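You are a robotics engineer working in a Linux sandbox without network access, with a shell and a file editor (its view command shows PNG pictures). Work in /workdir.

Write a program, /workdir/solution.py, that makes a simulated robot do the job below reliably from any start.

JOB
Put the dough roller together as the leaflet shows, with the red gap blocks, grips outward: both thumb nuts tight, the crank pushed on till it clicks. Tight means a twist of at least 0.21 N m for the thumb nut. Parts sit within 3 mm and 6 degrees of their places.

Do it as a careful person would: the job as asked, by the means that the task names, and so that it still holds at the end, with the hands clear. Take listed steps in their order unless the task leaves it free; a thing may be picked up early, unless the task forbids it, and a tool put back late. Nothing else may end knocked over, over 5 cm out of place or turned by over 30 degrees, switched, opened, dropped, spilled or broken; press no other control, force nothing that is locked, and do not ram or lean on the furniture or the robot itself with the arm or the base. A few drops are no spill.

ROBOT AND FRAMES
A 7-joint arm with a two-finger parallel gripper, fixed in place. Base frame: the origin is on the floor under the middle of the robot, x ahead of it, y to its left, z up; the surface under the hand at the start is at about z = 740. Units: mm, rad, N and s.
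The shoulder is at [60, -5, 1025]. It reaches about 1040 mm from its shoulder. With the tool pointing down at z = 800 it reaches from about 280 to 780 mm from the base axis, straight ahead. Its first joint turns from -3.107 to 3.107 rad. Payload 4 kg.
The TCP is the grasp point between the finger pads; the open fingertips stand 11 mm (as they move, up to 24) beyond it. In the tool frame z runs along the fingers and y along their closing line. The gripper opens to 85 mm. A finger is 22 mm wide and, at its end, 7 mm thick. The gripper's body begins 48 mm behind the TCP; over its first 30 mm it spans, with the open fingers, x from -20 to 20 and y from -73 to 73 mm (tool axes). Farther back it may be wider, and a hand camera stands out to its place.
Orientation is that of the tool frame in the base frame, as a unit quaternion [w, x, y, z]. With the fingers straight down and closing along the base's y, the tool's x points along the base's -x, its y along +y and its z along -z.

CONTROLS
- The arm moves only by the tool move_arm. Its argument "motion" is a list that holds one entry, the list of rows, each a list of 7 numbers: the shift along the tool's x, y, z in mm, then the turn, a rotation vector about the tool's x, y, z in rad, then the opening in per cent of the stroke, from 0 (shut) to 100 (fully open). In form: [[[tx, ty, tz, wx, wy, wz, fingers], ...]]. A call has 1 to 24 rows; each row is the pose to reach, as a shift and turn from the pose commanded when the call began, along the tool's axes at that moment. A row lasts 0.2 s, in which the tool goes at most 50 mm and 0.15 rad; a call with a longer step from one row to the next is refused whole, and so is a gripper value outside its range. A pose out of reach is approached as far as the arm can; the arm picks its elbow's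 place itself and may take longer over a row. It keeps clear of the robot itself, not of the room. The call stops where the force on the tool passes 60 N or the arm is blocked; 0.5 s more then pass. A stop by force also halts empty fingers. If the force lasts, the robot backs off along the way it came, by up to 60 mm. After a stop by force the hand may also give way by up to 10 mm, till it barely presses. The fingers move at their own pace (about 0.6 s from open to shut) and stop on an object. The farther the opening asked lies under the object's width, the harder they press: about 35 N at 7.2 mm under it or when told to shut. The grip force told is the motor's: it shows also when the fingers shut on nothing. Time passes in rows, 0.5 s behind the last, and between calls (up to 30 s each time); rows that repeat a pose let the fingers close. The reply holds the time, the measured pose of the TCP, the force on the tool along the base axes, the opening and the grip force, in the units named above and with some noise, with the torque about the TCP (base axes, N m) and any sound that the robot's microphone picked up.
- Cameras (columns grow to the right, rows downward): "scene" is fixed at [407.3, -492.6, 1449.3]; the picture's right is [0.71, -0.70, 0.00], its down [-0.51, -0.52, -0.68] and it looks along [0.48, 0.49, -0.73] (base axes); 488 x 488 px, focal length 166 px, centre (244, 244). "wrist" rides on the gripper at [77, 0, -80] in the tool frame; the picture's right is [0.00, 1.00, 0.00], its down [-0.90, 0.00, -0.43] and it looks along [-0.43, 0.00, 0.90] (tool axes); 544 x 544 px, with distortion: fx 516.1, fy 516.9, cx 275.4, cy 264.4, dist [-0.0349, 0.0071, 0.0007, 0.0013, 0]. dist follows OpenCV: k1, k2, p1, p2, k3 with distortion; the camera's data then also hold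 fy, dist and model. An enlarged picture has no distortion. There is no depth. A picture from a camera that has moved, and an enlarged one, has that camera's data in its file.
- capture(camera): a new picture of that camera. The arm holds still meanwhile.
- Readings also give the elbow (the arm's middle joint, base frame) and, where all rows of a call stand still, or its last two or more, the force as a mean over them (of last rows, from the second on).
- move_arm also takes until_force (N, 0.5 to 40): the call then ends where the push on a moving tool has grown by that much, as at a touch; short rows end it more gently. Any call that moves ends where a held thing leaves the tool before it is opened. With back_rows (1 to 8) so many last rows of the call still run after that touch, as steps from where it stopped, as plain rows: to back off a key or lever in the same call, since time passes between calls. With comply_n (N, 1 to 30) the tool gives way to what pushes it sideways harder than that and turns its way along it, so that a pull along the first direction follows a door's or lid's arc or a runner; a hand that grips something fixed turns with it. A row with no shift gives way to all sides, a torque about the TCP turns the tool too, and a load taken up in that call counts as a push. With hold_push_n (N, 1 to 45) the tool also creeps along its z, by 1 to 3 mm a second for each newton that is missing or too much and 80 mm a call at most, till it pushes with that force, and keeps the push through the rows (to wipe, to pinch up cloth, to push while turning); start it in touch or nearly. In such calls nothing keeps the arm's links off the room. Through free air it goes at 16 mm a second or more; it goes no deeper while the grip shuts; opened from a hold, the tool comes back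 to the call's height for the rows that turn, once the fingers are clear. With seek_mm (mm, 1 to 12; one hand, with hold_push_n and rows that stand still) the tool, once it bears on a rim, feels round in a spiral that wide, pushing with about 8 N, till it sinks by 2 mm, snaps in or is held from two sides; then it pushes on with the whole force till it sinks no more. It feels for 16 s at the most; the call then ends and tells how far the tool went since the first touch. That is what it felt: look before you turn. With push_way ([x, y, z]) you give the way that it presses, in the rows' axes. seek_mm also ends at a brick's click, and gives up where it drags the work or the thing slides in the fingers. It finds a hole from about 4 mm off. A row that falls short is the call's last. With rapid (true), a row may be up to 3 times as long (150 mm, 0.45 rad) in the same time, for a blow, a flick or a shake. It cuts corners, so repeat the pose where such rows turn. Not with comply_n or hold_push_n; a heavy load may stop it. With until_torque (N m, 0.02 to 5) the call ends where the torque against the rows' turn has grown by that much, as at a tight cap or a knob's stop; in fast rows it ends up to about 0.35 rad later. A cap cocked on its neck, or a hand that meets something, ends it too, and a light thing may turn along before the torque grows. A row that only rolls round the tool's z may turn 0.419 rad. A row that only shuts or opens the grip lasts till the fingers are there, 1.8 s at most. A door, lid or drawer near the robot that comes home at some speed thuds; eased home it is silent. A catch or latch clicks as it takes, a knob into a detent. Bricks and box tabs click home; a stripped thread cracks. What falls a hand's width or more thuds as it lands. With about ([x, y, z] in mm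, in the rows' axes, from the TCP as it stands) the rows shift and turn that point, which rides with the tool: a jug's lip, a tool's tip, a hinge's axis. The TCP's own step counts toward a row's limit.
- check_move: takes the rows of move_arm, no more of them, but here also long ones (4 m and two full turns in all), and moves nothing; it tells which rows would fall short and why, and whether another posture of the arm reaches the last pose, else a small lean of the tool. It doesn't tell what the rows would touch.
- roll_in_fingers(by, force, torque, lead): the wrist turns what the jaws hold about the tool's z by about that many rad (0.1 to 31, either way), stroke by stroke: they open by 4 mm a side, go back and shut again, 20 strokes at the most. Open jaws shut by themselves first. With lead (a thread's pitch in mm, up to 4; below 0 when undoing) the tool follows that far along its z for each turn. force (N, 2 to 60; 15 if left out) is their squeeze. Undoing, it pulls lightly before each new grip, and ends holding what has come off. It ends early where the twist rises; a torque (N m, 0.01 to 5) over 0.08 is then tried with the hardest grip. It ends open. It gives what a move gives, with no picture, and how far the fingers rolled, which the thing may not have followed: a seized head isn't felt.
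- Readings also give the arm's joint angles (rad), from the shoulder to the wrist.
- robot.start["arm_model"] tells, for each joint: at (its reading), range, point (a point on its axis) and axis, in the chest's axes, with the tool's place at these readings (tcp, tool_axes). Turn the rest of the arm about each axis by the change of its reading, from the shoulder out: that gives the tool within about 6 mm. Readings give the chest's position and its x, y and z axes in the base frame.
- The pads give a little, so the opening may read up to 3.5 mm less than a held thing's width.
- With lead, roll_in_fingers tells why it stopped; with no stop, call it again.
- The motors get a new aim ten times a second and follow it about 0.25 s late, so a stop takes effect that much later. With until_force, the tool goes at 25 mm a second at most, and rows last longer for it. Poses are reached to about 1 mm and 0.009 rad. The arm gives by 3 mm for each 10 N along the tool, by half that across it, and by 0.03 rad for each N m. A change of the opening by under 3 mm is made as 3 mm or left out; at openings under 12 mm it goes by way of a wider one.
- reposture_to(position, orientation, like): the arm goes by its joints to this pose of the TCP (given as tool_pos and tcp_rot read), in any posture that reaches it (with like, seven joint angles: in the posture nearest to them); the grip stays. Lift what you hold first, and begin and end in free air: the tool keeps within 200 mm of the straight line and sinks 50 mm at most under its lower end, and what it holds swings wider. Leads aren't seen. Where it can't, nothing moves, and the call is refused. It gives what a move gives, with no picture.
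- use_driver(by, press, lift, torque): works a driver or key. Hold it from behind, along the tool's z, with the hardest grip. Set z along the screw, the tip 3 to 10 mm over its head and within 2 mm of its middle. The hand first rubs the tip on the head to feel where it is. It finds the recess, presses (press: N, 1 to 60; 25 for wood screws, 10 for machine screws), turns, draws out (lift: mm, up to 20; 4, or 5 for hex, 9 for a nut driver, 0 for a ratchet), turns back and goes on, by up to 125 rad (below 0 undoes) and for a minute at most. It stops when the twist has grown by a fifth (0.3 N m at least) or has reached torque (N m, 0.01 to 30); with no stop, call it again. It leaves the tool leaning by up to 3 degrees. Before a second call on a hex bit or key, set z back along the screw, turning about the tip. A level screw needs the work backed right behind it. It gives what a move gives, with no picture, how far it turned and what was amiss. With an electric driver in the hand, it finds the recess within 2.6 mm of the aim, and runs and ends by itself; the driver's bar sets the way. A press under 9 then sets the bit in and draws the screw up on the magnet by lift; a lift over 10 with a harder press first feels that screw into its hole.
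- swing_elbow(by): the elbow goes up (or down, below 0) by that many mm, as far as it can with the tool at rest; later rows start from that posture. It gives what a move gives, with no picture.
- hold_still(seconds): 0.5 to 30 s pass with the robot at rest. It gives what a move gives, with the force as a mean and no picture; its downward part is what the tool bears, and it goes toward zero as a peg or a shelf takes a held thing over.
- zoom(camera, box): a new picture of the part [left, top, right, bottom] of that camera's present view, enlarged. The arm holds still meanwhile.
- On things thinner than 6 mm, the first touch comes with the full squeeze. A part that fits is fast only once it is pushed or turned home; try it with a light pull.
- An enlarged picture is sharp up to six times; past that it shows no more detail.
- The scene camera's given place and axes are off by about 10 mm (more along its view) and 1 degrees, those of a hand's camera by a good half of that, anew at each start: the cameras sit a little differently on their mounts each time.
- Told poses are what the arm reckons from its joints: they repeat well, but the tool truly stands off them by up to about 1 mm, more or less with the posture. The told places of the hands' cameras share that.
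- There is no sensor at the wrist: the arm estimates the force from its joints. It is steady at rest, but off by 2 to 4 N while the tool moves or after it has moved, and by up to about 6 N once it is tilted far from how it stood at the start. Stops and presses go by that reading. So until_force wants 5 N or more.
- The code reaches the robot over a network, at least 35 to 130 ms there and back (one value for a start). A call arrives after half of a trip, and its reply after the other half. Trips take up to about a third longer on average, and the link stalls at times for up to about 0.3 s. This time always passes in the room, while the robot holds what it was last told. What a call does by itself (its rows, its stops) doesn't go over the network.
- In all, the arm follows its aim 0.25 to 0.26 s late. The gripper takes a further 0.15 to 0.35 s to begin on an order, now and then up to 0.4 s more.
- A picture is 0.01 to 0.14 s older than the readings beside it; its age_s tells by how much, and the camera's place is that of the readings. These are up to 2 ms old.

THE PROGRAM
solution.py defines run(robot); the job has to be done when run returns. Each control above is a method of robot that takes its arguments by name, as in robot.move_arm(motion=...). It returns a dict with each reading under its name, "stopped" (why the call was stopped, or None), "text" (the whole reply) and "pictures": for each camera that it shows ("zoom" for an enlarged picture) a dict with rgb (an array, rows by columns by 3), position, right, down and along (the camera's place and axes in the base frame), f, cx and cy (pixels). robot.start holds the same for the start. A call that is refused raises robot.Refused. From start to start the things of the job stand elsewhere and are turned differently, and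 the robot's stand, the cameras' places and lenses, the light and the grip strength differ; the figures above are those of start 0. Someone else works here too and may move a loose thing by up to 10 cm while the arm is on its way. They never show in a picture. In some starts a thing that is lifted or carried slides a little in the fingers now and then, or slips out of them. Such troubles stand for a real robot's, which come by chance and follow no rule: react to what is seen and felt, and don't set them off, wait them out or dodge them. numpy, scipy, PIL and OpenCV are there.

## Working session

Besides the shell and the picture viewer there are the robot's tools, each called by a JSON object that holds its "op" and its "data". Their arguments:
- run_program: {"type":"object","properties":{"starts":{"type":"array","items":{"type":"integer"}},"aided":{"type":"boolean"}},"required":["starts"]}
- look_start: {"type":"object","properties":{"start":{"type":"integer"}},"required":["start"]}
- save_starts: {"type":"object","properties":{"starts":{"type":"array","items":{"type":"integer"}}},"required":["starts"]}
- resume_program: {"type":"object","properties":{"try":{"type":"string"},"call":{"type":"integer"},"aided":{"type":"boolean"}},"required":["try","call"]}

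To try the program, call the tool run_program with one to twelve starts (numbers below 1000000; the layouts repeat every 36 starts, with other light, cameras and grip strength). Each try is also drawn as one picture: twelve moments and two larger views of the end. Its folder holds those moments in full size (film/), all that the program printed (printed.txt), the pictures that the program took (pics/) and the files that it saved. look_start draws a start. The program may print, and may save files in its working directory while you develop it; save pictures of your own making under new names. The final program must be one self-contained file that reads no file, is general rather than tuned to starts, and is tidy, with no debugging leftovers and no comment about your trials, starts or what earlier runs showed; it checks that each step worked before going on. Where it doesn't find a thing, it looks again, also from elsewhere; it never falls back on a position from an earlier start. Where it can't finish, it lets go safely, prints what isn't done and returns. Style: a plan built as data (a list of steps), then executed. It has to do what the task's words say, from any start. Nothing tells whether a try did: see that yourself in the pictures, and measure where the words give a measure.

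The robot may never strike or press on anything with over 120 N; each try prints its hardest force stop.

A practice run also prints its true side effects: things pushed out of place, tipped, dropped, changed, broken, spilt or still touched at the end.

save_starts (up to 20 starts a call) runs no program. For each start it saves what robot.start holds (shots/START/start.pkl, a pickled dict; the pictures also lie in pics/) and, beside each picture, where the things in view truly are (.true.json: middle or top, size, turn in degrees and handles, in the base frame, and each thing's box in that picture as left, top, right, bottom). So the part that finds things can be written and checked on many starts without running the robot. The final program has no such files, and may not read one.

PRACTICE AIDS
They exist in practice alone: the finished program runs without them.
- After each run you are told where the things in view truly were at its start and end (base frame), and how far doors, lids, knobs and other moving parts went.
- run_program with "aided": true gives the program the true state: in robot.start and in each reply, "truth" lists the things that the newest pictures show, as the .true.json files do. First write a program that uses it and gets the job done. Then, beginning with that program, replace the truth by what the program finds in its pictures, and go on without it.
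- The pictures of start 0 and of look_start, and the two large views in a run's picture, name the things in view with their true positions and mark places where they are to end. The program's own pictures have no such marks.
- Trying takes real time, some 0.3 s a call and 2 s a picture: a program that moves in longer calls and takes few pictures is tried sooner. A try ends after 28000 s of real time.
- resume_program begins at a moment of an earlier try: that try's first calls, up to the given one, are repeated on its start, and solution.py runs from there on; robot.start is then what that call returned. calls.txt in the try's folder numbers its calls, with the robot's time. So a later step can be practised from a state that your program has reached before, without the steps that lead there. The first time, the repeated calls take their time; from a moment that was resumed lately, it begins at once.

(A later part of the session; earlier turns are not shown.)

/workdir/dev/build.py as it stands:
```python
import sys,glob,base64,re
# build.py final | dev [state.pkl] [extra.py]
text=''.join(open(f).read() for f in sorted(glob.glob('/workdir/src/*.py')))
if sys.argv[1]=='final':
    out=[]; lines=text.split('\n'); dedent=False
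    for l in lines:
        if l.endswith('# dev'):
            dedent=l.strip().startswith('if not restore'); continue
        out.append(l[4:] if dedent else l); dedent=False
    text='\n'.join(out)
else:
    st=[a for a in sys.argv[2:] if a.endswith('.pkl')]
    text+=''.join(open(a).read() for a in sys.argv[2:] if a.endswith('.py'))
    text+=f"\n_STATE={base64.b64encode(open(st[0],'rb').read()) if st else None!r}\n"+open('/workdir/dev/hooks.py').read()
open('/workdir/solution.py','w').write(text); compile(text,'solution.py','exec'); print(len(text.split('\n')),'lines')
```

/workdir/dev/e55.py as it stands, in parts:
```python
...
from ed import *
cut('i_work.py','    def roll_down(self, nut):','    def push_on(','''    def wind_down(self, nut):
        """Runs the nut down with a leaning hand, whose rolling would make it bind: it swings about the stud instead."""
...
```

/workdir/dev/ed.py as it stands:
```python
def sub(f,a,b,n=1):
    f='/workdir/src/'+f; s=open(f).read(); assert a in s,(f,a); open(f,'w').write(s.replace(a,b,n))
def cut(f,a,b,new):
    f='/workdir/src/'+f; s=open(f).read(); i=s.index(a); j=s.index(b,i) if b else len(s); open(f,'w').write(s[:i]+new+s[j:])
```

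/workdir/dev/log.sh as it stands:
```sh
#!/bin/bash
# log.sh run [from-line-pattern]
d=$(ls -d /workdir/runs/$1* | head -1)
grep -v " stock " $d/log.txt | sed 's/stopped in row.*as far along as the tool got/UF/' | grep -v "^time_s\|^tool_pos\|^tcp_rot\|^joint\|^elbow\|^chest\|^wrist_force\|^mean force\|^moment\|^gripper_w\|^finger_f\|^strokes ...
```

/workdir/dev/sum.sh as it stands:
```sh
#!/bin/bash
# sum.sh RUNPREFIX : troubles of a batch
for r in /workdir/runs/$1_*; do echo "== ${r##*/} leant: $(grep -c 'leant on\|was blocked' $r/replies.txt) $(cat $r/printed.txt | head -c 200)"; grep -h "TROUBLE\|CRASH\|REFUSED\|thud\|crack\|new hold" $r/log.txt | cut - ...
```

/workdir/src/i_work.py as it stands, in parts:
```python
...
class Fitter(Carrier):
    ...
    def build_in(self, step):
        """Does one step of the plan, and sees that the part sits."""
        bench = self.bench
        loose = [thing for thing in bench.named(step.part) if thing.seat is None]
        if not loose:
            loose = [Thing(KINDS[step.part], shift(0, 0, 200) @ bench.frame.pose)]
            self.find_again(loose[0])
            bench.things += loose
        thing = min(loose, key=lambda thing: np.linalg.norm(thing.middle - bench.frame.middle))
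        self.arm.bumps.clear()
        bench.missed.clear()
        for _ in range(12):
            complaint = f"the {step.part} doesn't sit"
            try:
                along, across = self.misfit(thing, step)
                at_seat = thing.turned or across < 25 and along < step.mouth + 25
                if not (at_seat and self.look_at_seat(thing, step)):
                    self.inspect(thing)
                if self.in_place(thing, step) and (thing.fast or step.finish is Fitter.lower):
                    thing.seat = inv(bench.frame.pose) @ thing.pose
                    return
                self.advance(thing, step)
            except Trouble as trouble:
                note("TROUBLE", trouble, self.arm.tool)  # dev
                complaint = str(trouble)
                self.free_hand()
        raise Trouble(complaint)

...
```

{"op": "run_program", "data": {"starts": [228,230,236,239,241,244,246,247,248,249,250,251]}}

```text
start 228: the program ran to its end; ended at 1292 s after 786 calls; force stops 0; side effects: none; picture: runs/041_start228/film.png
truly, at the start (base frame, mm): dough roller frame middle [687.0, -74.0, 813.0], turned -86.0 degrees; steel roller middle [715.0, -398.0, 768.0], turned -2.0 degrees; wooden roller middle [639.0, -404.0, 768.0], turned -2.0 degrees; feed table middle [513.0, -449.0, 775.0], turned -149.0 degrees; red gap block middle [586.0, 272.0, 764.0], turned 104.0 degrees; red gap block middle [592.0, 114.0, 764.0], turned 35.0 degrees; top bridge middle [522.0, 180.0, 765.0], turned 90.0 degrees; thumb nut middle [808.0, 94.0, 747.0], turned 64.0 degrees; thumb nut middle [713.0, 214.0, 757.0], turned -129.0 degrees; roller crank middle [605.0, 183.0, 761.0], turned 180.0 degrees; crank board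 middle [620.0, 180.0, 745.0], turned 90.0 degrees; blue gap block middle [665.0, 211.0, 763.0], turned -90.0 degrees; blue gap block middle [665.0, 269.0, 763.0], turned 90.0 degrees; dough roller leaflet middle [355.0, -110.0, 873.0], turned 90.0 degrees
truly, at the end (base frame, mm): dough roller frame middle [687.0, -74.0, 813.0], turned -86.0 degrees; steel roller middle [705.0, -82.0, 800.0], turned -176.0 degrees; wooden roller middle [704.0, -72.0, 840.0], turned 4.0 degrees; feed table middle [651.0, -76.0, 793.0], turned -86.0 degrees; red gap block middle [709.0, -155.0, 820.0], turned -87.0 degrees; top bridge middle [704.0, -73.0, 861.0], turned -86.0 degrees; thumb nut middle [689.0, -149.0, 877.0], turned 47.0 degrees; roller crank middle [709.0, -192.0, 782.0], turned -176.0 degrees; roller board middle [619.0, -393.0, 755.0], turned 88.0 degrees; dough roller leaflet middle [355.0, -110.0, 873.0], turned 90.0 degrees

start 230: the program ran to its end; ended at 971 s after 489 calls; force stops 0; side effects: none; picture: runs/041_start230/film.png
truly, at the start (base frame, mm): dough roller frame middle [547.0, -48.0, 813.0], turned -8.0 degrees; steel roller middle [659.0, -348.0, 768.0], turned -1.0 degrees; wooden roller middle [584.0, -356.0, 768.0], turned -1.0 degrees; feed table middle [480.0, -344.0, 789.0], turned 89.0 degrees; red gap block middle [614.0, 123.0, 764.0], turned -92.0 degrees; red gap block middle [542.0, 292.0, 764.0], turned 80.0 degrees; top bridge middle [468.0, 197.0, 765.0], turned 89.0 degrees; thumb nut middle [775.0, 131.0, 747.0], turned 57.0 degrees; thumb nut middle [670.0, 242.0, 757.0], turned -25.0 degrees; roller crank middle [556.0, 218.0, 761.0], turned 178.0 degrees; blue gap block middle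 [619.0, 301.0, 763.0], turned 88.0 degrees; blue gap block middle [617.0, 244.0, 763.0], turned -92.0 degrees; crank board middle [571.0, 214.0, 745.0], turned 88.0 degrees; dough roller leaflet middle [305.0, -60.0, 873.0], turned 90.0 degrees
truly, at the end (base frame, mm): dough roller frame middle [547.0, -48.0, 813.0], turned -8.0 degrees; steel roller middle [559.0, -32.0, 800.0], turned -98.0 degrees; wooden roller middle [550.0, -31.0, 840.0], turned 82.0 degrees; feed table middle [542.0, -83.0, 793.0], turned -8.0 degrees; red gap block middle [631.0, -43.0, 820.0], turned -8.0 degrees; red gap block middle [468.0, -18.0, 820.0], turned 172.0 degrees; top bridge middle [549.0, -30.0, 861.0], turned -8.0 degrees; thumb nut middle [621.0, -62.0, 877.0], turned -48.0 degrees; thumb nut middle [478.0, 0.0, 877.0], turned -145.0 degrees; roller crank middle [667.0, -48.0, 781.0], turned 83.0 degrees; roller board middle [564.0, -345.0, 755.0], turned 89.0 degrees; crank board middle [571.0, 214.0, 745.0], turned 88.0 degrees; blue gap block middle [617.0, 244.0, 763.0], turned -92.0 degrees; dough roller leaflet middle [305.0, -60.0, 873.0], turned 90.0 degrees; blue gap block middle [619.0, 301.0, 763.0], turned 88.0 degrees

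start 236: the program ran to its end; ended at 1011 s after 522 calls; force stops 0; side effects: none; picture: runs/041_start236/film.png
truly, at the start (base frame, mm): dough roller frame middle [640.0, 5.0, 813.0], turned 84.0 degrees; steel roller middle [658.0, -306.0, 768.0], turned 0.0 degrees; wooden roller middle [583.0, -316.0, 768.0], turned 0.0 degrees; feed table middle [424.0, -319.0, 765.0], turned 164.0 degrees; red gap block middle [571.0, 178.0, 764.0], turned -37.0 degrees; red gap block middle [540.0, 382.0, 764.0], turned -171.0 degrees; top bridge middle [472.0, 280.0, 765.0], turned 90.0 degrees; thumb nut middle [755.0, 120.0, 747.0], turned -128.0 degrees; thumb nut middle [630.0, 172.0, 757.0], turned 7.0 degrees; roller crank middle [555.0, 283.0, 761.0], turned 180.0 degrees; dough roller leaflet middle [304.0, 15.0, 873.0], turned 92.0 degrees; crank board middle [570.0, 280.0, 745.0], turned 90.0 degrees
truly, at the end (base frame, mm): dough roller frame middle [640.0, 5.0, 813.0], turned 84.0 degrees; steel roller middle [623.0, 16.0, 800.0], turned -6.0 degrees; wooden roller middle [623.0, 6.0, 840.0], turned 174.0 degrees; feed table middle [675.0, 1.0, 793.0], turned 84.0 degrees; red gap block middle [632.0, 88.0, 820.0], turned 84.0 degrees; red gap block middle [614.0, -75.0, 820.0], turned -96.0 degrees; top bridge middle [623.0, 7.0, 861.0], turned 84.0 degrees; thumb nut middle [651.0, 79.0, 877.0], turned -171.0 degrees; thumb nut middle [595.0, -66.0, 877.0], turned 34.0 degrees; roller crank middle [636.0, 125.0, 781.0], turned -9.0 degrees; crank board middle [570.0, 280.0, 745.0], turned 90.0 degrees; dough roller leaflet middle [304.0, 15.0, 873.0], turned 92.0 degrees

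start 239: the program ran to its end; ended at 917 s after 488 calls; force stops 0; side effects: none; picture: runs/041_start239/film.png
truly, at the start (base frame, mm): dough roller frame middle [574.0, -123.0, 813.0], turned -113.0 degrees; steel roller middle [713.0, -416.0, 768.0], turned 5.0 degrees; wooden roller middle [640.0, -433.0, 768.0], turned 5.0 degrees; feed table middle [541.0, -454.0, 789.0], turned 170.0 degrees; red gap block middle [594.0, 91.0, 764.0], turned 10.0 degrees; top bridge middle [522.0, 180.0, 765.0], turned 90.0 degrees; thumb nut middle [805.0, 24.0, 747.0], turned 98.0 degrees; roller crank middle [604.0, 183.0, 761.0], turned 180.0 degrees; dough roller leaflet middle [355.0, -110.0, 873.0], turned 90.0 degrees; roller board middle [620.0, -425.0, 755.0], turned 95.0 degrees
truly, at the end (base frame, mm): dough roller frame middle [574.0, -123.0, 813.0], turned -113.0 degrees; steel roller middle [587.0, -139.0, 800.0], turned 157.0 degrees; wooden roller middle [591.0, -130.0, 840.0], turned 157.0 degrees; feed table middle [541.0, -109.0, 793.0], turned -113.0 degrees; red gap block middle [558.0, -205.0, 820.0], turned -113.0 degrees; top bridge middle [591.0, -129.0, 861.0], turned 67.0 degrees; roller crank middle [544.0, -239.0, 781.0], turned 156.0 degrees; roller board middle [619.0, -425.0, 755.0], turned 95.0 degrees; dough roller leaflet middle [355.0, -110.0, 873.0], turned 90.0 degrees

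start 241: the program ran to its end; ended at 1039 s after 562 calls; force stops 0; side effects: none; picture: runs/041_start241/film.png
truly, at the start (base frame, mm): dough roller frame middle [671.0, -56.0, 813.0], turned -103.0 degrees; steel roller middle [713.0, -359.0, 768.0], turned 4.0 degrees; wooden roller middle [639.0, -374.0, 768.0], turned 4.0 degrees; feed table middle [534.0, -404.0, 789.0], turned 12.0 degrees; red gap block middle [499.0, 85.0, 750.0], turned 155.0 degrees; top bridge middle [476.0, 256.0, 760.0], turned 54.0 degrees; roller crank middle [605.0, 233.0, 761.0], turned 180.0 degrees; dough roller leaflet middle [355.0, -60.0, 873.0], turned 90.0 degrees; roller board middle [619.0, -365.0, 755.0], turned 94.0 degrees
truly, at the end (base frame, mm): dough roller frame middle [671.0, -56.0, 813.0], turned -103.0 degrees; steel roller middle [686.0, -69.0, 800.0], turned 167.0 degrees; wooden roller middle [689.0, -60.0, 840.0], turned 167.0 degrees; feed table middle [637.0, -48.0, 793.0], turned 77.0 degrees; red gap block middle [670.0, -139.0, 820.0], turned -103.0 degrees; top bridge middle [688.0, -60.0, 861.0], turned 77.0 degrees; thumb nut middle [652.0, -129.0, 877.0], turned 144.0 degrees; roller crank middle [662.0, -176.0, 781.0], turned 167.0 degrees; dough roller leaflet middle [355.0, -60.0, 873.0], turned 90.0 degrees; roller board middle [619.0, -365.0, 755.0], turned 94.0 degrees

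start 244: the program ran to its end; ended at 974 s after 507 calls; force stops 0; side effects: none; picture: runs/041_start244/film.png
truly, at the start (base frame, mm): dough roller frame middle [542.0, -80.0, 813.0], turned 76.0 degrees; steel roller middle [664.0, -386.0, 768.0], turned 1.0 degrees; wooden roller middle [589.0, -398.0, 768.0], turned 1.0 degrees; feed table middle [431.0, -463.0, 764.0], turned 55.0 degrees; red gap block middle [686.0, 234.0, 764.0], turned 159.0 degrees; red gap block middle [446.0, 132.0, 764.0], turned -83.0 degrees; top bridge middle [425.0, 275.0, 760.0], turned 119.0 degrees; thumb nut middle [690.0, 66.0, 757.0], turned 80.0 degrees; thumb nut middle [646.0, 117.0, 757.0], turned -102.0 degrees; roller crank middle [550.0, 193.0, 761.0], turned 176.0 degrees; crank board middle [565.0, 188.0, 745.0], turned 86.0 degrees; blue gap block middle [612.0, 216.0, 763.0], turned -94.0 degrees; blue gap block middle [616.0, 274.0, 763.0], turned 86.0 degrees; dough roller leaflet middle [299.0, -115.0, 873.0], turned 89.0 degrees
truly, at the end (base frame, mm): dough roller frame middle [542.0, -80.0, 813.0], turned 76.0 degrees; steel roller middle [527.0, -66.0, 800.0], turned -14.0 degrees; wooden roller middle [526.0, -75.0, 840.0], turned 166.0 degrees; feed table middle [577.0, -88.0, 793.0], turned 76.0 degrees; red gap block middle [505.0, -155.0, 820.0], turned -104.0 degrees; red gap block middle [545.0, 4.0, 820.0], turned 76.0 degrees; top bridge middle [526.0, -75.0, 861.0], turned 76.0 degrees; thumb nut middle [563.0, -8.0, 877.0], turned 22.0 degrees; thumb nut middle [488.0, -143.0, 877.0], turned -55.0 degrees; roller crank middle [554.0, 40.0, 781.0], turned -57.0 degrees; crank board middle [565.0, 188.0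, 745.0], turned 86.0 degrees; blue gap block middle [612.0, 216.0, 763.0], turned -94.0 degrees; blue gap block middle [616.0, 274.0, 763.0], turned 86.0 degrees; dough roller leaflet middle [299.0, -115.0, 873.0], turned 89.0 degrees

start 246: the program ran to its end; ended at 934 s after 479 calls; force stops 0; side effects: none; picture: runs/041_start246/film.png
truly, at the start (base frame, mm): dough roller frame middle [583.0, -16.0, 813.0], turned -83.0 degrees; steel roller middle [664.0, -297.0, 768.0], turned -1.0 degrees; wooden roller middle [589.0, -306.0, 768.0], turned -1.0 degrees; feed table middle [454.0, -332.0, 774.0], turned -19.0 degrees; red gap block middle [656.0, 354.0, 764.0], turned 130.0 degrees; red gap block middle [572.0, 332.0, 764.0], turned 96.0 degrees; top bridge middle [469.0, 254.0, 765.0], turned 91.0 degrees; thumb nut middle [650.0, 182.0, 757.0], turned 25.0 degrees; thumb nut middle [693.0, 292.0, 757.0], turned -119.0 degrees; roller crank middle [551.0, 260.0, 761.0], turned -179.0 degrees; dough roller leaflet middle [309.0, 20.0, 873.0], turned 90.0 degrees; crank board middle [567.0, 257.0, 745.0], turned 91.0 degrees; blue gap block middle [611.0, 289.0, 763.0], turned -89.0 degrees; blue gap block middle [610.0, 346.0, 763.0], turned 91.0 degrees
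truly, at the end (base frame, mm): dough roller frame middle [583.0, -16.0, 813.0], turned -83.0 degrees; steel roller middle [601.0, -23.0, 800.0], turned -173.0 degrees; wooden roller middle [599.0, -14.0, 840.0], turned 7.0 degrees; feed table middle [547.0, -21.0, 793.0], turned -83.0 degrees; red gap block middle [610.0, -95.0, 820.0], turned -82.0 degrees; top bridge middle [600.0, -14.0, 861.0], turned -83.0 degrees; thumb nut middle [590.0, -91.0, 877.0], turned 50.0 degrees; thumb nut middle [610.0, 63.0, 877.0], turned 161.0 degrees; roller crank middle [615.0, -132.0, 781.0], turned -173.0 degrees; roller board middle [569.0, -295.0, 755.0], turned 89.0 degrees; dough roller leaflet middle [309.0, 20.0, 873.0], turned 90.0 degrees

start 247: the program ran to its end; ended at 1081 s after 606 calls; force stops 0; side effects: none; picture: runs/041_start247/film.png
truly, at the start (base frame, mm): dough roller frame middle [662.0, -57.0, 813.0], turned -85.0 degrees; steel roller middle [714.0, -340.0, 768.0], turned 0.0 degrees; wooden roller middle [639.0, -350.0, 768.0], turned 0.0 degrees; feed table middle [523.0, -252.0, 775.0], turned 109.0 degrees; red gap block middle [575.0, 94.0, 750.0], turned -105.0 degrees; red gap block middle [665.0, 210.0, 764.0], turned 90.0 degrees; top bridge middle [522.0, 230.0, 765.0], turned 90.0 degrees; thumb nut middle [749.0, 235.0, 757.0], turned 74.0 degrees; thumb nut middle [699.0, 95.0, 747.0], turned -127.0 degrees; roller crank middle [604.0, 233.0, 761.0], turned 180.0 degrees; crank board middle [620.0, 230.0, 745.0], turned 90.0 degrees; blue gap block middle [665.0, 319.0, 763.0], turned 90.0 degrees; blue gap block middle [665.0, 261.0, 763.0], turned -90.0 degrees; dough roller leaflet middle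 [351.0, -90.0, 873.0], turned 89.0 degrees
truly, at the end (base frame, mm): dough roller frame middle [662.0, -57.0, 813.0], turned -85.0 degrees; steel roller middle [680.0, -65.0, 800.0], turned -175.0 degrees; wooden roller middle [678.0, -55.0, 840.0], turned 5.0 degrees; feed table middle [626.0, -60.0, 793.0], turned -85.0 degrees; red gap block middle [686.0, -137.0, 820.0], turned -85.0 degrees; top bridge middle [679.0, -57.0, 861.0], turned -85.0 degrees; thumb nut middle [665.0, -132.0, 877.0], turned -80.0 degrees; roller crank middle [689.0, -174.0, 781.0], turned -176.0 degrees; roller board middle [620.0, -340.0, 755.0], turned 90.0 degrees; dough roller leaflet middle [351.0, -90.0, 873.0], turned 89.0 degrees

start 248: the program ran to its end; ended at 1041 s after 538 calls; force stops 0; side effects: none; picture: runs/041_start248/film.png
truly, at the start (base frame, mm): dough roller frame middle [627.0, -88.0, 813.0], turned -150.0 degrees; steel roller middle [714.0, -340.0, 768.0], turned 0.0 degrees; wooden roller middle [639.0, -350.0, 768.0], turned 0.0 degrees; feed table middle [445.0, -355.0, 762.0], turned 54.0 degrees; red gap block middle [574.0, 100.0, 753.0], turned -95.0 degrees; red gap block middle [597.0, 175.0, 764.0], turned 23.0 degrees; top bridge middle [509.0, 341.0, 760.0], turned 6.0 degrees; thumb nut middle [817.0, 165.0, 747.0], turned -14.0 degrees; thumb nut middle [750.0, 114.0, 752.0], turned 18.0 degrees; roller crank middle [596.0, 245.0, 761.0], turned 178.0 degrees; dough roller leaflet middle [355.0, -60.0, 873.0], turned 90.0 degrees; crank board middle [612.0, 241.0, 745.0], turned 88.0 degrees; blue gap block middle [658.0, 270.0, 763.0], turned -92.0 degrees; blue gap block middle [660.0, 328.0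, 763.0], turned 88.0 degrees
truly, at the end (base frame, mm): dough roller frame middle [627.0, -88.0, 813.0], turned -150.0 degrees; steel roller middle [627.0, -109.0, 800.0], turned 120.0 degrees; wooden roller middle [636.0, -103.0, 840.0], turned 120.0 degrees; feed table middle [610.0, -59.0, 793.0], turned -150.0 degrees; red gap block middle [565.0, -145.0, 820.0], turned -150.0 degrees; top bridge middle [636.0, -103.0, 861.0], turned 30.0 degrees; thumb nut middle [711.0, -82.0, 877.0], turned -25.0 degrees; thumb nut middle [561.0, -124.0, 877.0], turned -53.0 degrees; roller crank middle [532.0, -163.0, 781.0], turned 120.0 degrees; dough roller leaflet middle [355.0, -60.0, 873.0], turned 90.0 degrees; roller board middle [618.0, -340.0, 755.0], turned 90.0 degrees

start 249: the program ran to its end; ended at 1127 s after 660 calls; force stops 0; side effects: none; picture: runs/041_start249/film.png
truly, at the start (base frame, mm): dough roller frame middle [585.0, -99.0, 813.0], turned -166.0 degrees; steel roller middle [660.0, -380.0, 768.0], turned 3.0 degrees; wooden roller middle [585.0, -394.0, 768.0], turned 3.0 degrees; feed table middle [442.0, -290.0, 762.0], turned 88.0 degrees; red gap block middle [559.0, 56.0, 764.0], turned -142.0 degrees; red gap block middle [540.0, 273.0, 764.0], turned 151.0 degrees; top bridge middle [462.0, 170.0, 765.0], turned 91.0 degrees; thumb nut middle [761.0, 87.0, 747.0], turned 129.0 degrees; thumb nut middle [643.0, 76.0, 757.0], turned 49.0 degrees; roller crank middle [545.0, 174.0, 761.0], turned -179.0 degrees; blue gap block middle [604.0, 261.0, 763.0], turned 91.0 degrees; crank board middle [560.0, 171.0, 745.0], turned 91.0 degrees; blue gap block middle [605.0, 203.0, 763.0], turned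 -89.0 degrees
truly, at the end (base frame, mm): dough roller frame middle [585.0, -99.0, 813.0], turned -166.0 degrees; steel roller middle [580.0, -119.0, 800.0], turned 104.0 degrees; wooden roller middle [590.0, -116.0, 840.0], turned -76.0 degrees; feed table middle [576.0, -65.0, 793.0], turned -166.0 degrees; red gap block middle [511.0, -136.0, 820.0], turned -166.0 degrees; top bridge middle [589.0, -116.0, 861.0], turned 14.0 degrees; thumb nut middle [667.0, -117.0, 877.0], turned 113.0 degrees; roller crank middle [474.0, -146.0, 781.0], turned -75.0 degrees; dough roller leaflet middle [303.0, -205.0, 873.0], turned 89.0 degrees; roller board middle [566.0, -385.0, 755.0], turned 93.0 degrees; crank board middle [560.0, 171.0, 745.0], turned 91.0 degrees

start 250: the program ran to its end; ended at 993 s after 538 calls; force stops 0; side effects: none; picture: runs/041_start250/film.png
truly, at the start (base frame, mm): dough roller frame middle [632.0, 158.0, 813.0], turned 157.0 degrees; steel roller middle [665.0, -113.0, 768.0], turned 0.0 degrees; wooden roller middle [590.0, -123.0, 768.0], turned 0.0 degrees; feed table middle [490.0, -57.0, 789.0], turned 46.0 degrees; red gap block middle [574.0, 378.0, 764.0], turned -24.0 degrees; red gap block middle [669.0, 544.0, 764.0], turned -144.0 degrees; top bridge middle [429.0, 519.0, 760.0], turned -100.0 degrees; thumb nut middle [772.0, 327.0, 747.0], turned -136.0 degrees; thumb nut middle [701.0, 318.0, 747.0], turned -125.0 degrees; roller crank middle [555.0, 483.0, 761.0], turned 180.0 degrees; dough roller leaflet middle [313.0, 165.0, 873.0], turned 91.0 degrees
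truly, at the end (base frame, mm): dough roller frame middle [632.0, 158.0, 813.0], turned 157.0 degrees; steel roller middle [616.0, 145.0, 800.0], turned 67.0 degrees; wooden roller middle [625.0, 141.0, 840.0], turned 67.0 degrees; feed table middle [646.0, 190.0, 793.0], turned 157.0 degrees; red gap block middle [550.0, 173.0, 820.0], turned 158.0 degrees; top bridge middle [624.0, 142.0, 861.0], turned 157.0 degrees; thumb nut middle [686.0, 94.0, 877.0], turned -84.0 degrees; thumb nut middle [564.0, 189.0, 877.0], turned -101.0 degrees; roller crank middle [515.0, 187.0, 781.0], turned -112.0 degrees; dough roller leaflet middle [313.0, 165.0, 873.0], turned 91.0 degrees; crank board middle [570.0, 480.0, 745.0], turned 90.0 degrees; roller board middle [569.0, -113.0, 755.0], turned 90.0 degrees; blue gap block middle [615.0, 511.0, 763.0], turned -90.0 degrees; blue gap block middle [615.0, 569.0, 763.0], turned 90.0 degrees

start 251: the program ran to its end; ended at 1035 s after 587 calls; force stops 0; side effects: none; picture: runs/041_start251/film.png
truly, at the start (base frame, mm): dough roller frame middle [581.0, -73.0, 813.0], turned -87.0 degrees; steel roller middle [714.0, -340.0, 768.0], turned 0.0 degrees; wooden roller middle [639.0, -350.0, 768.0], turned 0.0 degrees; feed table middle [443.0, -419.0, 762.0], turned 126.0 degrees; red gap block middle [670.0, 164.0, 764.0], turned -173.0 degrees; red gap block middle [576.0, 79.0, 750.0], turned 171.0 degrees; top bridge middle [522.0, 230.0, 765.0], turned 90.0 degrees; thumb nut middle [770.0, 124.0, 752.0], turned 88.0 degrees; roller crank middle [604.0, 233.0, 761.0], turned 180.0 degrees; dough roller leaflet middle [362.0, -76.0, 873.0], turned 91.0 degrees
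truly, at the end (base frame, mm): dough roller frame middle [581.0, -73.0, 813.0], turned -87.0 degrees; steel roller middle [599.0, -82.0, 800.0], turned -177.0 degrees; wooden roller middle [598.0, -72.0, 840.0], turned 3.0 degrees; feed table middle [546.0, -75.0, 793.0], turned -87.0 degrees; red gap block middle [603.0, -154.0, 820.0], turned -87.0 degrees; top bridge middle [598.0, -72.0, 861.0], turned -87.0 degrees; thumb nut middle [582.0, -148.0, 877.0], turned 43.0 degrees; thumb nut middle [615.0, 3.0, 877.0], turned -18.0 degrees; roller crank middle [604.0, -191.0, 781.0], turned -177.0 degrees; roller board middle [619.0, -340.0, 755.0], turned 90.0 degrees; dough roller leaflet middle [362.0, -76.0, 873.0], turned 91.0 degrees
```

```bash
cd /workdir; dev/sum.sh 041 | cut -c1-150; cat /tmp/p1.txt
```

```text
== 041_start228 leant: 0 
 127   176s c47 SOUND ['heard: thud']
 127   176s c47 TROUBLE the held thing left the tool <654.3 -13.1 917.2 yaw-22 tilt175>
 462   741s c96 TROUBLE the fingers missed the thumb nut <712.7 213.7 832.1 yaw-42 tilt180>
 615  1084s c116 TROUBLE the held thing left the tool <472.2 108.3 880.3 yaw-3 tilt152>
== 041_start230 leant: 0 
== 041_start236 leant: 0 
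== 041_start239 leant: 0 
 133   181s c45 new hold 3.55
== 041_start241 leant: 0 
== 041_start244 leant: 0 
== 041_start246 leant: 0 
== 041_start247 leant: 0 
 347   432s c79 TROUBLE the thumb nut is no longer where it was <700.6 108.1 826.0 yaw83 tilt170>
== 041_start248 leant: 0 
 442   926s c87 new hold 13.02
== 041_start249 leant: 0 
 222   291s c66 TROUBLE the held thing left the tool <586.6 -294.8 812.1 yaw-52 tilt180>
 318   392s c76 TROUBLE the hand met something on its way to the bridge <460.5 169.4 845.8 yaw91 tilt180>
 418   494s c86 TROUBLE the held thing left the tool <642.9 75.9 810.6 yaw-19 tilt179>
 587  1037s c100 TROUBLE the crank didn't come along <525.3 177.2 798.2 yaw-89 tilt179>
== 041_start250 leant: 0 
== 041_start251 leant: 0 
 140   189s c50 new hold 52.78
031_start131 23 FAIL-steel roller-0055 re1/0 re1/0 wo1/0 br1/0 th1/0 th1/0 fe1/0 cr1/0
031_start152 8 st1/0 re1/0 re1/0 wo1/0 br1/0 th1/0 th1/0 fe2/0 cr1/0
031_start158 14 st1/0 re1/0 re1/0 wo1/0 br1/0 th1/0 th1/0 fe1/0
031_start160 16 st1/0 re2/0 re1/0 wo1/0 br1/0 th1/0 th1/0 fe1/0 cr1/0
031_start166 22 st1/0 re2/0 re2/0 wo1/0 br1/0 th1/0 th1/0 fe1/0 cr1/0
031_start171 27 st1/0 re1/0 re1/0 wo1/0 br1/0 th1/0 th1/0 fe1/0 cr1/0
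031_start172 28 st1/0 re1/0 re1/0 wo1/0 br1/0 th1/0 th1/0 fe2/1 cr2/0
031_start174 30 st1/0 re1/0 re1/0 wo1/0 br1/0 th1/0 th1/0 fe1/0
031_start175 31 st1/0 re2/1 re1/0 wo1/0 br1/0 th1/0 th1/0 fe1/0 cr1/0
031_start176 32 st1/0 re1/0 re1/0 wo1/0 br1/0 th2/0 th1/0 fe1/0 cr1/0
031_start177 33 st1/0 re1/0 re1/0 wo1/0 br1/0 th1/0 th1/0 fe2/0 cr1/0
031_start179 35 st1/0 re2/0 re1/0 wo1/0 br1/0 th2/0 th1/0 fe1/0 cr1/0
035_start182 2 st1/0 re1/0 re1/0 wo1/0 br1/0 th1/0 th1/0 fe1/0 cr1/0
035_start192 12 st1/0 re1/4 re1/0 wo1/0 br1/0 th1/0 th1/0 fe2/0 cr1/0
035_start194 14 st1/0 re1/0 re1/0 wo1/0 br1/0 th1/0 th1/0 fe1/0 cr1/0
035_start200 20 st1/0 re1/0 re1/0 wo1/0 br1/0 th1/0 th1/0 fe2/0 cr1/0
035_start203 23 st1/0 re1/0 re1/0 wo1/0 br1/0 th1/0 th1/0 fe1/0 cr1/0
035_start205 25 st1/0 re1/0 re3/0 wo1/0 br1/0 th1/0 th1/0 fe1/0 cr1/0
035_start208 28 st1/0 re1/0 re1/0 wo1/0 br1/0 th1/0 th1/0 fe2/0 cr1/0
035_start210 30 st1/0 re1/0 re1/0 wo1/0 br1/0 th1/0 th1/0 fe1/0 cr1/0
035_start211 31 st1/0 re2/0 re1/0 wo1/0 br1/0 th2/0 th1/0 fe1/0 cr1/0
035_start212 32 st1/0 re1/0 re1/0 wo1/0 br1/0 th2/0 th1/0 fe1/0 cr1/0
035_start213 33 st1/0 re1/0 re1/0 wo1/0 br1/0 th1/0 th1/0 fe2/0 cr1/0
035_start215 35 st1/0 re2/0 re1/0 wo1/0 br1/0 th2/0
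037_start216 0 st1/0 re2/0 re1/0 wo1/0 br1/0 th1/0 th1/0 fe1/2 cr1/0
037_start217 1 st1/0 re1/0 re1/0 wo1/0 br1/0 th1/0 th1/0 FAIL-feed table-0613 cr1/0
037_start218 2 st1/0 re1/0 re1/0 wo1/0 br1/0 th1/0 th1/0 fe1/0 cr1/0
037_start219 3 st1/0 re1/0 re1/0 wo1/0 br1/0 th1/0 th1/0 fe1/0 FAIL-crank-0795
037_start220 4 st1/0 re1/0 re1/0 wo1/0 br1/0 th1/0 th2/0 fe1/0 cr1/0
037_start221 5 st2/0 re3/0 re1/0 wo1/0 br1/0 th1/0 th1/0 fe1/0 cr1/0
037_start222 6 st1/0 re2/0 re1/0 wo1/0 br1/0 th1/0 th1/0 fe1/0 cr1/0
037_start223 7 st1/0 re2/0 re1/0 wo1/0 br1/0 th1/0 th1/0 fe1/0 cr2/0
037_start224 8 st1/0 re1/0 re1/0 wo1/0 br1/0 th1/0 th1/0 fe2/0 cr1/0
037_start225 9 st1/0 re1/0 re1/0 wo1/0 br1/0 th1/0 th1/0 fe2/0 cr1/0
037_start226 10 st1/0 re1/0 re1/0 wo1/0 br1/0 th1/0 th1/0 fe1/0 cr1/0
037_start227 11 st1/0 re1/0 re1/0 wo1/0 br1/0 th1/0 th1/0 fe1/0 cr1/0
038_start229 13 st1/0 re1/0 re1/0 wo1/0 br1/0 th1/0 th1/0 fe1/0 cr1/0
038_start231 15 st1/0 re1/0 re1/1 wo1/0 br1/0 th1/0 th1/0
038_start232 16 st1/0 re2/0 re1/0 wo1/0 br1/0 th1/0 th1/0 fe1/0 cr1/0
038_start233 17 st1/0 re1/0 re1/0 wo1/0 br1/0 th1/0 th1/0 fe1/0 cr1/0
038_start234 18 st1/0 re1/0 re1/0 wo1/0 br1/0 th1/0 th1/0 fe1/0 cr2/0
038_start235 19 st1/0 re1/0 re1/0 wo1/0 br1/0 th1/0 th1/0 fe1/0 cr1/0
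038_start237 21 st1/0 re1/0 re1/0 wo1/0 br1/0 th1/0 th1/0 fe1/0 cr1/0
038_start238 22 st1/0 re2/0 re2/0 wo1/0 br1/0 th1/0 th1/0
038_start240 24 st1/0 re1/0 re1/0 wo1/0 br1/0 th1/0 th1/0 fe1/0 cr1/0
038_start242 26 st1/0 re2/0 re1/0 wo1/0 br1/0 th1/0 th1/0 fe1/0 cr1/0
038_start243 27 st1/0 re1/0 re1/0 wo1/0 br1/0 th1/0 th1/0 fe1/0
038_start245 29 st1/0 re1/0 re1/0 wo1/0 br1/0 th1/0 th1/0 fe1/0 cr1/0
```

```bash
cd /workdir; python dev/t91.py runs/031_start131/state0055.pkl 0 | awk 'NR<22 || ($1==1 && n++<3)' | head -30; echo; python dev/t91.py runs/037_start219/state0795.pkl 8 | awk 'NR<22 || ($1==1 && n++<6)' | head -30; W=150 dev/log.sh 037_start219 | sed -n '/STEP crank pushed/,$p' | head -8;  W=150 dev/log.sh 031_start131 | sed -n '/STEP steel/,$p' | head -4
```

```text
leaflet [ 453.7 -110.6  740.5] 90 1
frame [ 574.3 -123.7  740.2] -113 0
bridge [523.2 179.5 764.8] -90 0
board [ 620.5 -425.3  739.9] 95 0
board [622.3 179.5 740. ] 90 0
wooden roller [ 639.9 -433.1  767.7] 95 1
steel roller [ 717.3 -429.8  756.9] -85 3
red block [595.1  92.9 749.8] 9 5
red block [712.6 280.2 751.9] -97 4
blue block [666.4 210.6 751.5] -90 1
blue block [666.8 269.5 750.8] 88 3
thumb nut [807.2  24.2 740.9] -147 4
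thumb nut [689.3  70.8 746.5] -108 5
crank [624.5 171.3 761.4] 90 2
feed table [ 541.2 -452.1  751.3] -10 2
cradles [ 620.5 -425.3  739.9] 95 0
[36, 36, 36] 29 [100 180 180 180 180]
[] [  0 180 180 180 180] 100
1 10 36 24 75.2 52 52 57
1 12 36 0 100.3 50 62 33
1 14 36 24 4.1 13 74 220
1 15 36 24 100.2 50 -118 29
1 16 36 0 4.5 10 80 210
1 17 36 0 4.1 10 -98 122

leaflet [448.6   9.2 741.8] 90 1
frame [616.8  70.8 740.4] 177 0
bridge [616.   52.6 862.2] 177 1
wooden roller [615.5  52.7 840.4] 177 1
steel roller [615.3  53.9 800.1] 177 0
red block [534.7  58.1 807. ] 176 2
red block [698.   48.8 805.5] 0 1
blue block [665.3 424.2 738.6] 90 2
blue block [665.6 364.7 740. ] -90 1
thumb nut [541.9  77.2 870.6] 177 1
thumb nut [690.1  28.9 870.3] 177 1
crank [621.4 323.9 757.2] 90 4
feed table [618.7 106.7 754.6] 177 1
cradles [ 614.9 -226.2  739.9] 88 0
board [ 614.9 -226.2  739.9] 88 0
board [619.3 331.1 739.9] 90 0
[1, 24, 1] 56 [ 69 830  59  41  60]
[] [  0 830  59  41  60] 69
1 14 21.4 0 17.0 64 36 100
1 15 21.4 0 19.8 64 -144 100
1 16 21.4 0 14.8 64 36 99
1 17 21.4 0 17.6 64 -144 99
1 18 21.4 0 20.5 64 36 99
1 19 21.4 0 23.4 64 -144 99
1 26 21.4 0 19.2 76 38 135
1 27 21.4 0 22.3 76 -142 135
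1 28 21.4 0 16.0 48 22 172
 795  1442s c291 STEP crank pushed on till it clicks 
 802  1448s c292 inspect crank 0.59 <622.6 323.3 761.8 yaw89 tilt3>
 805  1448s c293 plan crank site 1 width 21.40 cost 0.00 6.12 2.32 lean 8.23 9.86 roll -126.16 -7.03 early 0 open 39.40 39.40 tries 0 11 chain 1
 812  1458s c293 before grasp 0.51 [-0.5 -0.4 -0.1 | 0.1 -0.0 0.4]
 816  1466s c293 gripped 22.10 38.00 [0.1 -0.5 -3.0] [-0.1 -0.0 1.3 | 0.5 0.1 -0.1]
 817  1467s c293 lifted 22.10 [-1.4 -2.0 -2.4]
 824  1476s c294 in hand 0.79 [0.4 -0.5 0.6 | 1.3 1.6 -0.4] or 0.79
 824  1476s c294 frame 0.23 [0.1 -0.7 0.0 | 0.0 0.0 0.2]
  55    65s c37 STEP steel roller into the slots (np.int64(-690), np.int64(478))
  66   109s c38 inspect steel roller 0.68 <714.7 -426.1 768.9 yaw95 tilt0>
  69   109s c39 plan steel roller site 1 width 36 cost 12.00 7.97 3.81 lean 12.77 12.75 roll -51.52 84.39 early 0 open 54 54 tries 0 53 chain 1
  74   117s c40 before grasp 0.71 [-0.0 0.3 0.1 | 0.0 0.0 -0.0]
```

```bash
cd /workdir; grep -h REFUSED runs/0[34]*/log.txt | cut -c18-130 | sort | uniq -c | sort -rn | head -5; cat > dev/e56.py <<'EOF'
import sys; sys.path.insert(0,'/workdir/dev')
from ed import *
sub('i_work.py','except Trouble as trouble:','except (Trouble, self.robot.Refused) as trouble:',2)
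EOF
python dev/e56.py; python dev/build.py final; python dev/unused.py; head -32 solution.py; grep -n "note(\|show(\|pickle\|open(\|# dev\|truth\|print(" solution.py; grep -n "#" solution.py | grep -v "# -----" | cut -c1-170; awk 'length>135' solution.py | wc -l; tail -14 solution.py
```

```text
2140 lines
unused run 2131
longest line 132 2
"""Puts the dough roller together as its leaflet shows; the plan stands at the end of this file.

Each part is a shape made of simple solids, whose edges are fitted to pictures of the hand camera. For each step the
part is found, a grasp and a clear way are planned, the part is fed into its seat by feel, and new pictures check it."""
import itertools
from collections import namedtuple
from functools import cached_property, lru_cache

import cv2
import numpy as np
from scipy.spatial.transform import Rotation

X, Y, Z = np.eye(3)


# ---------------------------------------------------------------- poses (4 x 4, mm)

def unit(v):
    v = np.asarray(v, float)
    return v / np.maximum(np.linalg.norm(v, axis=-1, keepdims=True), 1e-12)


def pose(rot=np.eye(3), at=(0, 0, 0)):
    T = np.eye(4)
    T[:3, :3], T[:3, 3] = rot, at
    return T


def shift(*v):
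    return pose(at=np.ravel(v))


2139:        print(f"Stopped: {trouble}. Not done: {'; '.join(step.title for step in left)}.")
87:# edges: rows of start, end and the normals of the two faces; rods: rows of start, end, radius
244:# The frame's axes: x along the rollers toward the crank, y from the sockets to the back, z up.
797:# sign: what marks likely places; tint: its colour, if that is steady; period: the turn after which it looks the same;
798:# rests: the usual ways it lies, as (its direction that points up, the level of its lowest point);
799:# askew: the directions that may point up where it has fallen on other things; sure: a merit that ends a search
817:# for things that look much the same the other way round: the turn that reverses them, and the shape that tells
1223:# tool: the tool's pose in the part's axes
1225:# part: a pose of the part; it comes and goes along `way` for `mouth` mm; lean: the most that the tool may lean there;
1226:# early: how far the part has still to slide by itself from there; floor: a level that the hand has to stay over
1228:# opening: that of the open fingers; back: where the open hand comes from or goes to
1322:# twins: turns that leave the part as it is; parks: its directions that point up where it is put down for a new grasp
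2108:# seats: the part's right poses in the frame's axes; axis: its own axis whose lean tells whether it sits square;
2109:# it goes in against `way` by the skill `finish`, from `mouth` mm out, and its guides have it from `guided` mm on;
2110:# early: how far before the seat it may be let go to slide home; lean: the most that the tool may lean;
2111:# feel: whether the hand feels that the guides have it before it lets go; do: what carries the step out and checks it
0
    Step("crank pushed on till it clicks", "crank", CRANK_SEATS, X, Fitter.push_on, 23, 11, way=X),
    Step("crank's handle straight down", "crank", CRANK_SEATS, X, None, 1, 0, way=X, do=Fitter.hang_crank),
]


def run(robot):
    worker, left = Fitter(robot), list(PLAN)
    try:
        worker.take_stock()
        while left:
            left[0].do(worker, left[0])
            left.pop(0)
    except (Trouble, robot.Refused) as trouble:
        print(f"Stopped: {trouble}. Not done: {'; '.join(step.title for step in left)}.")
```

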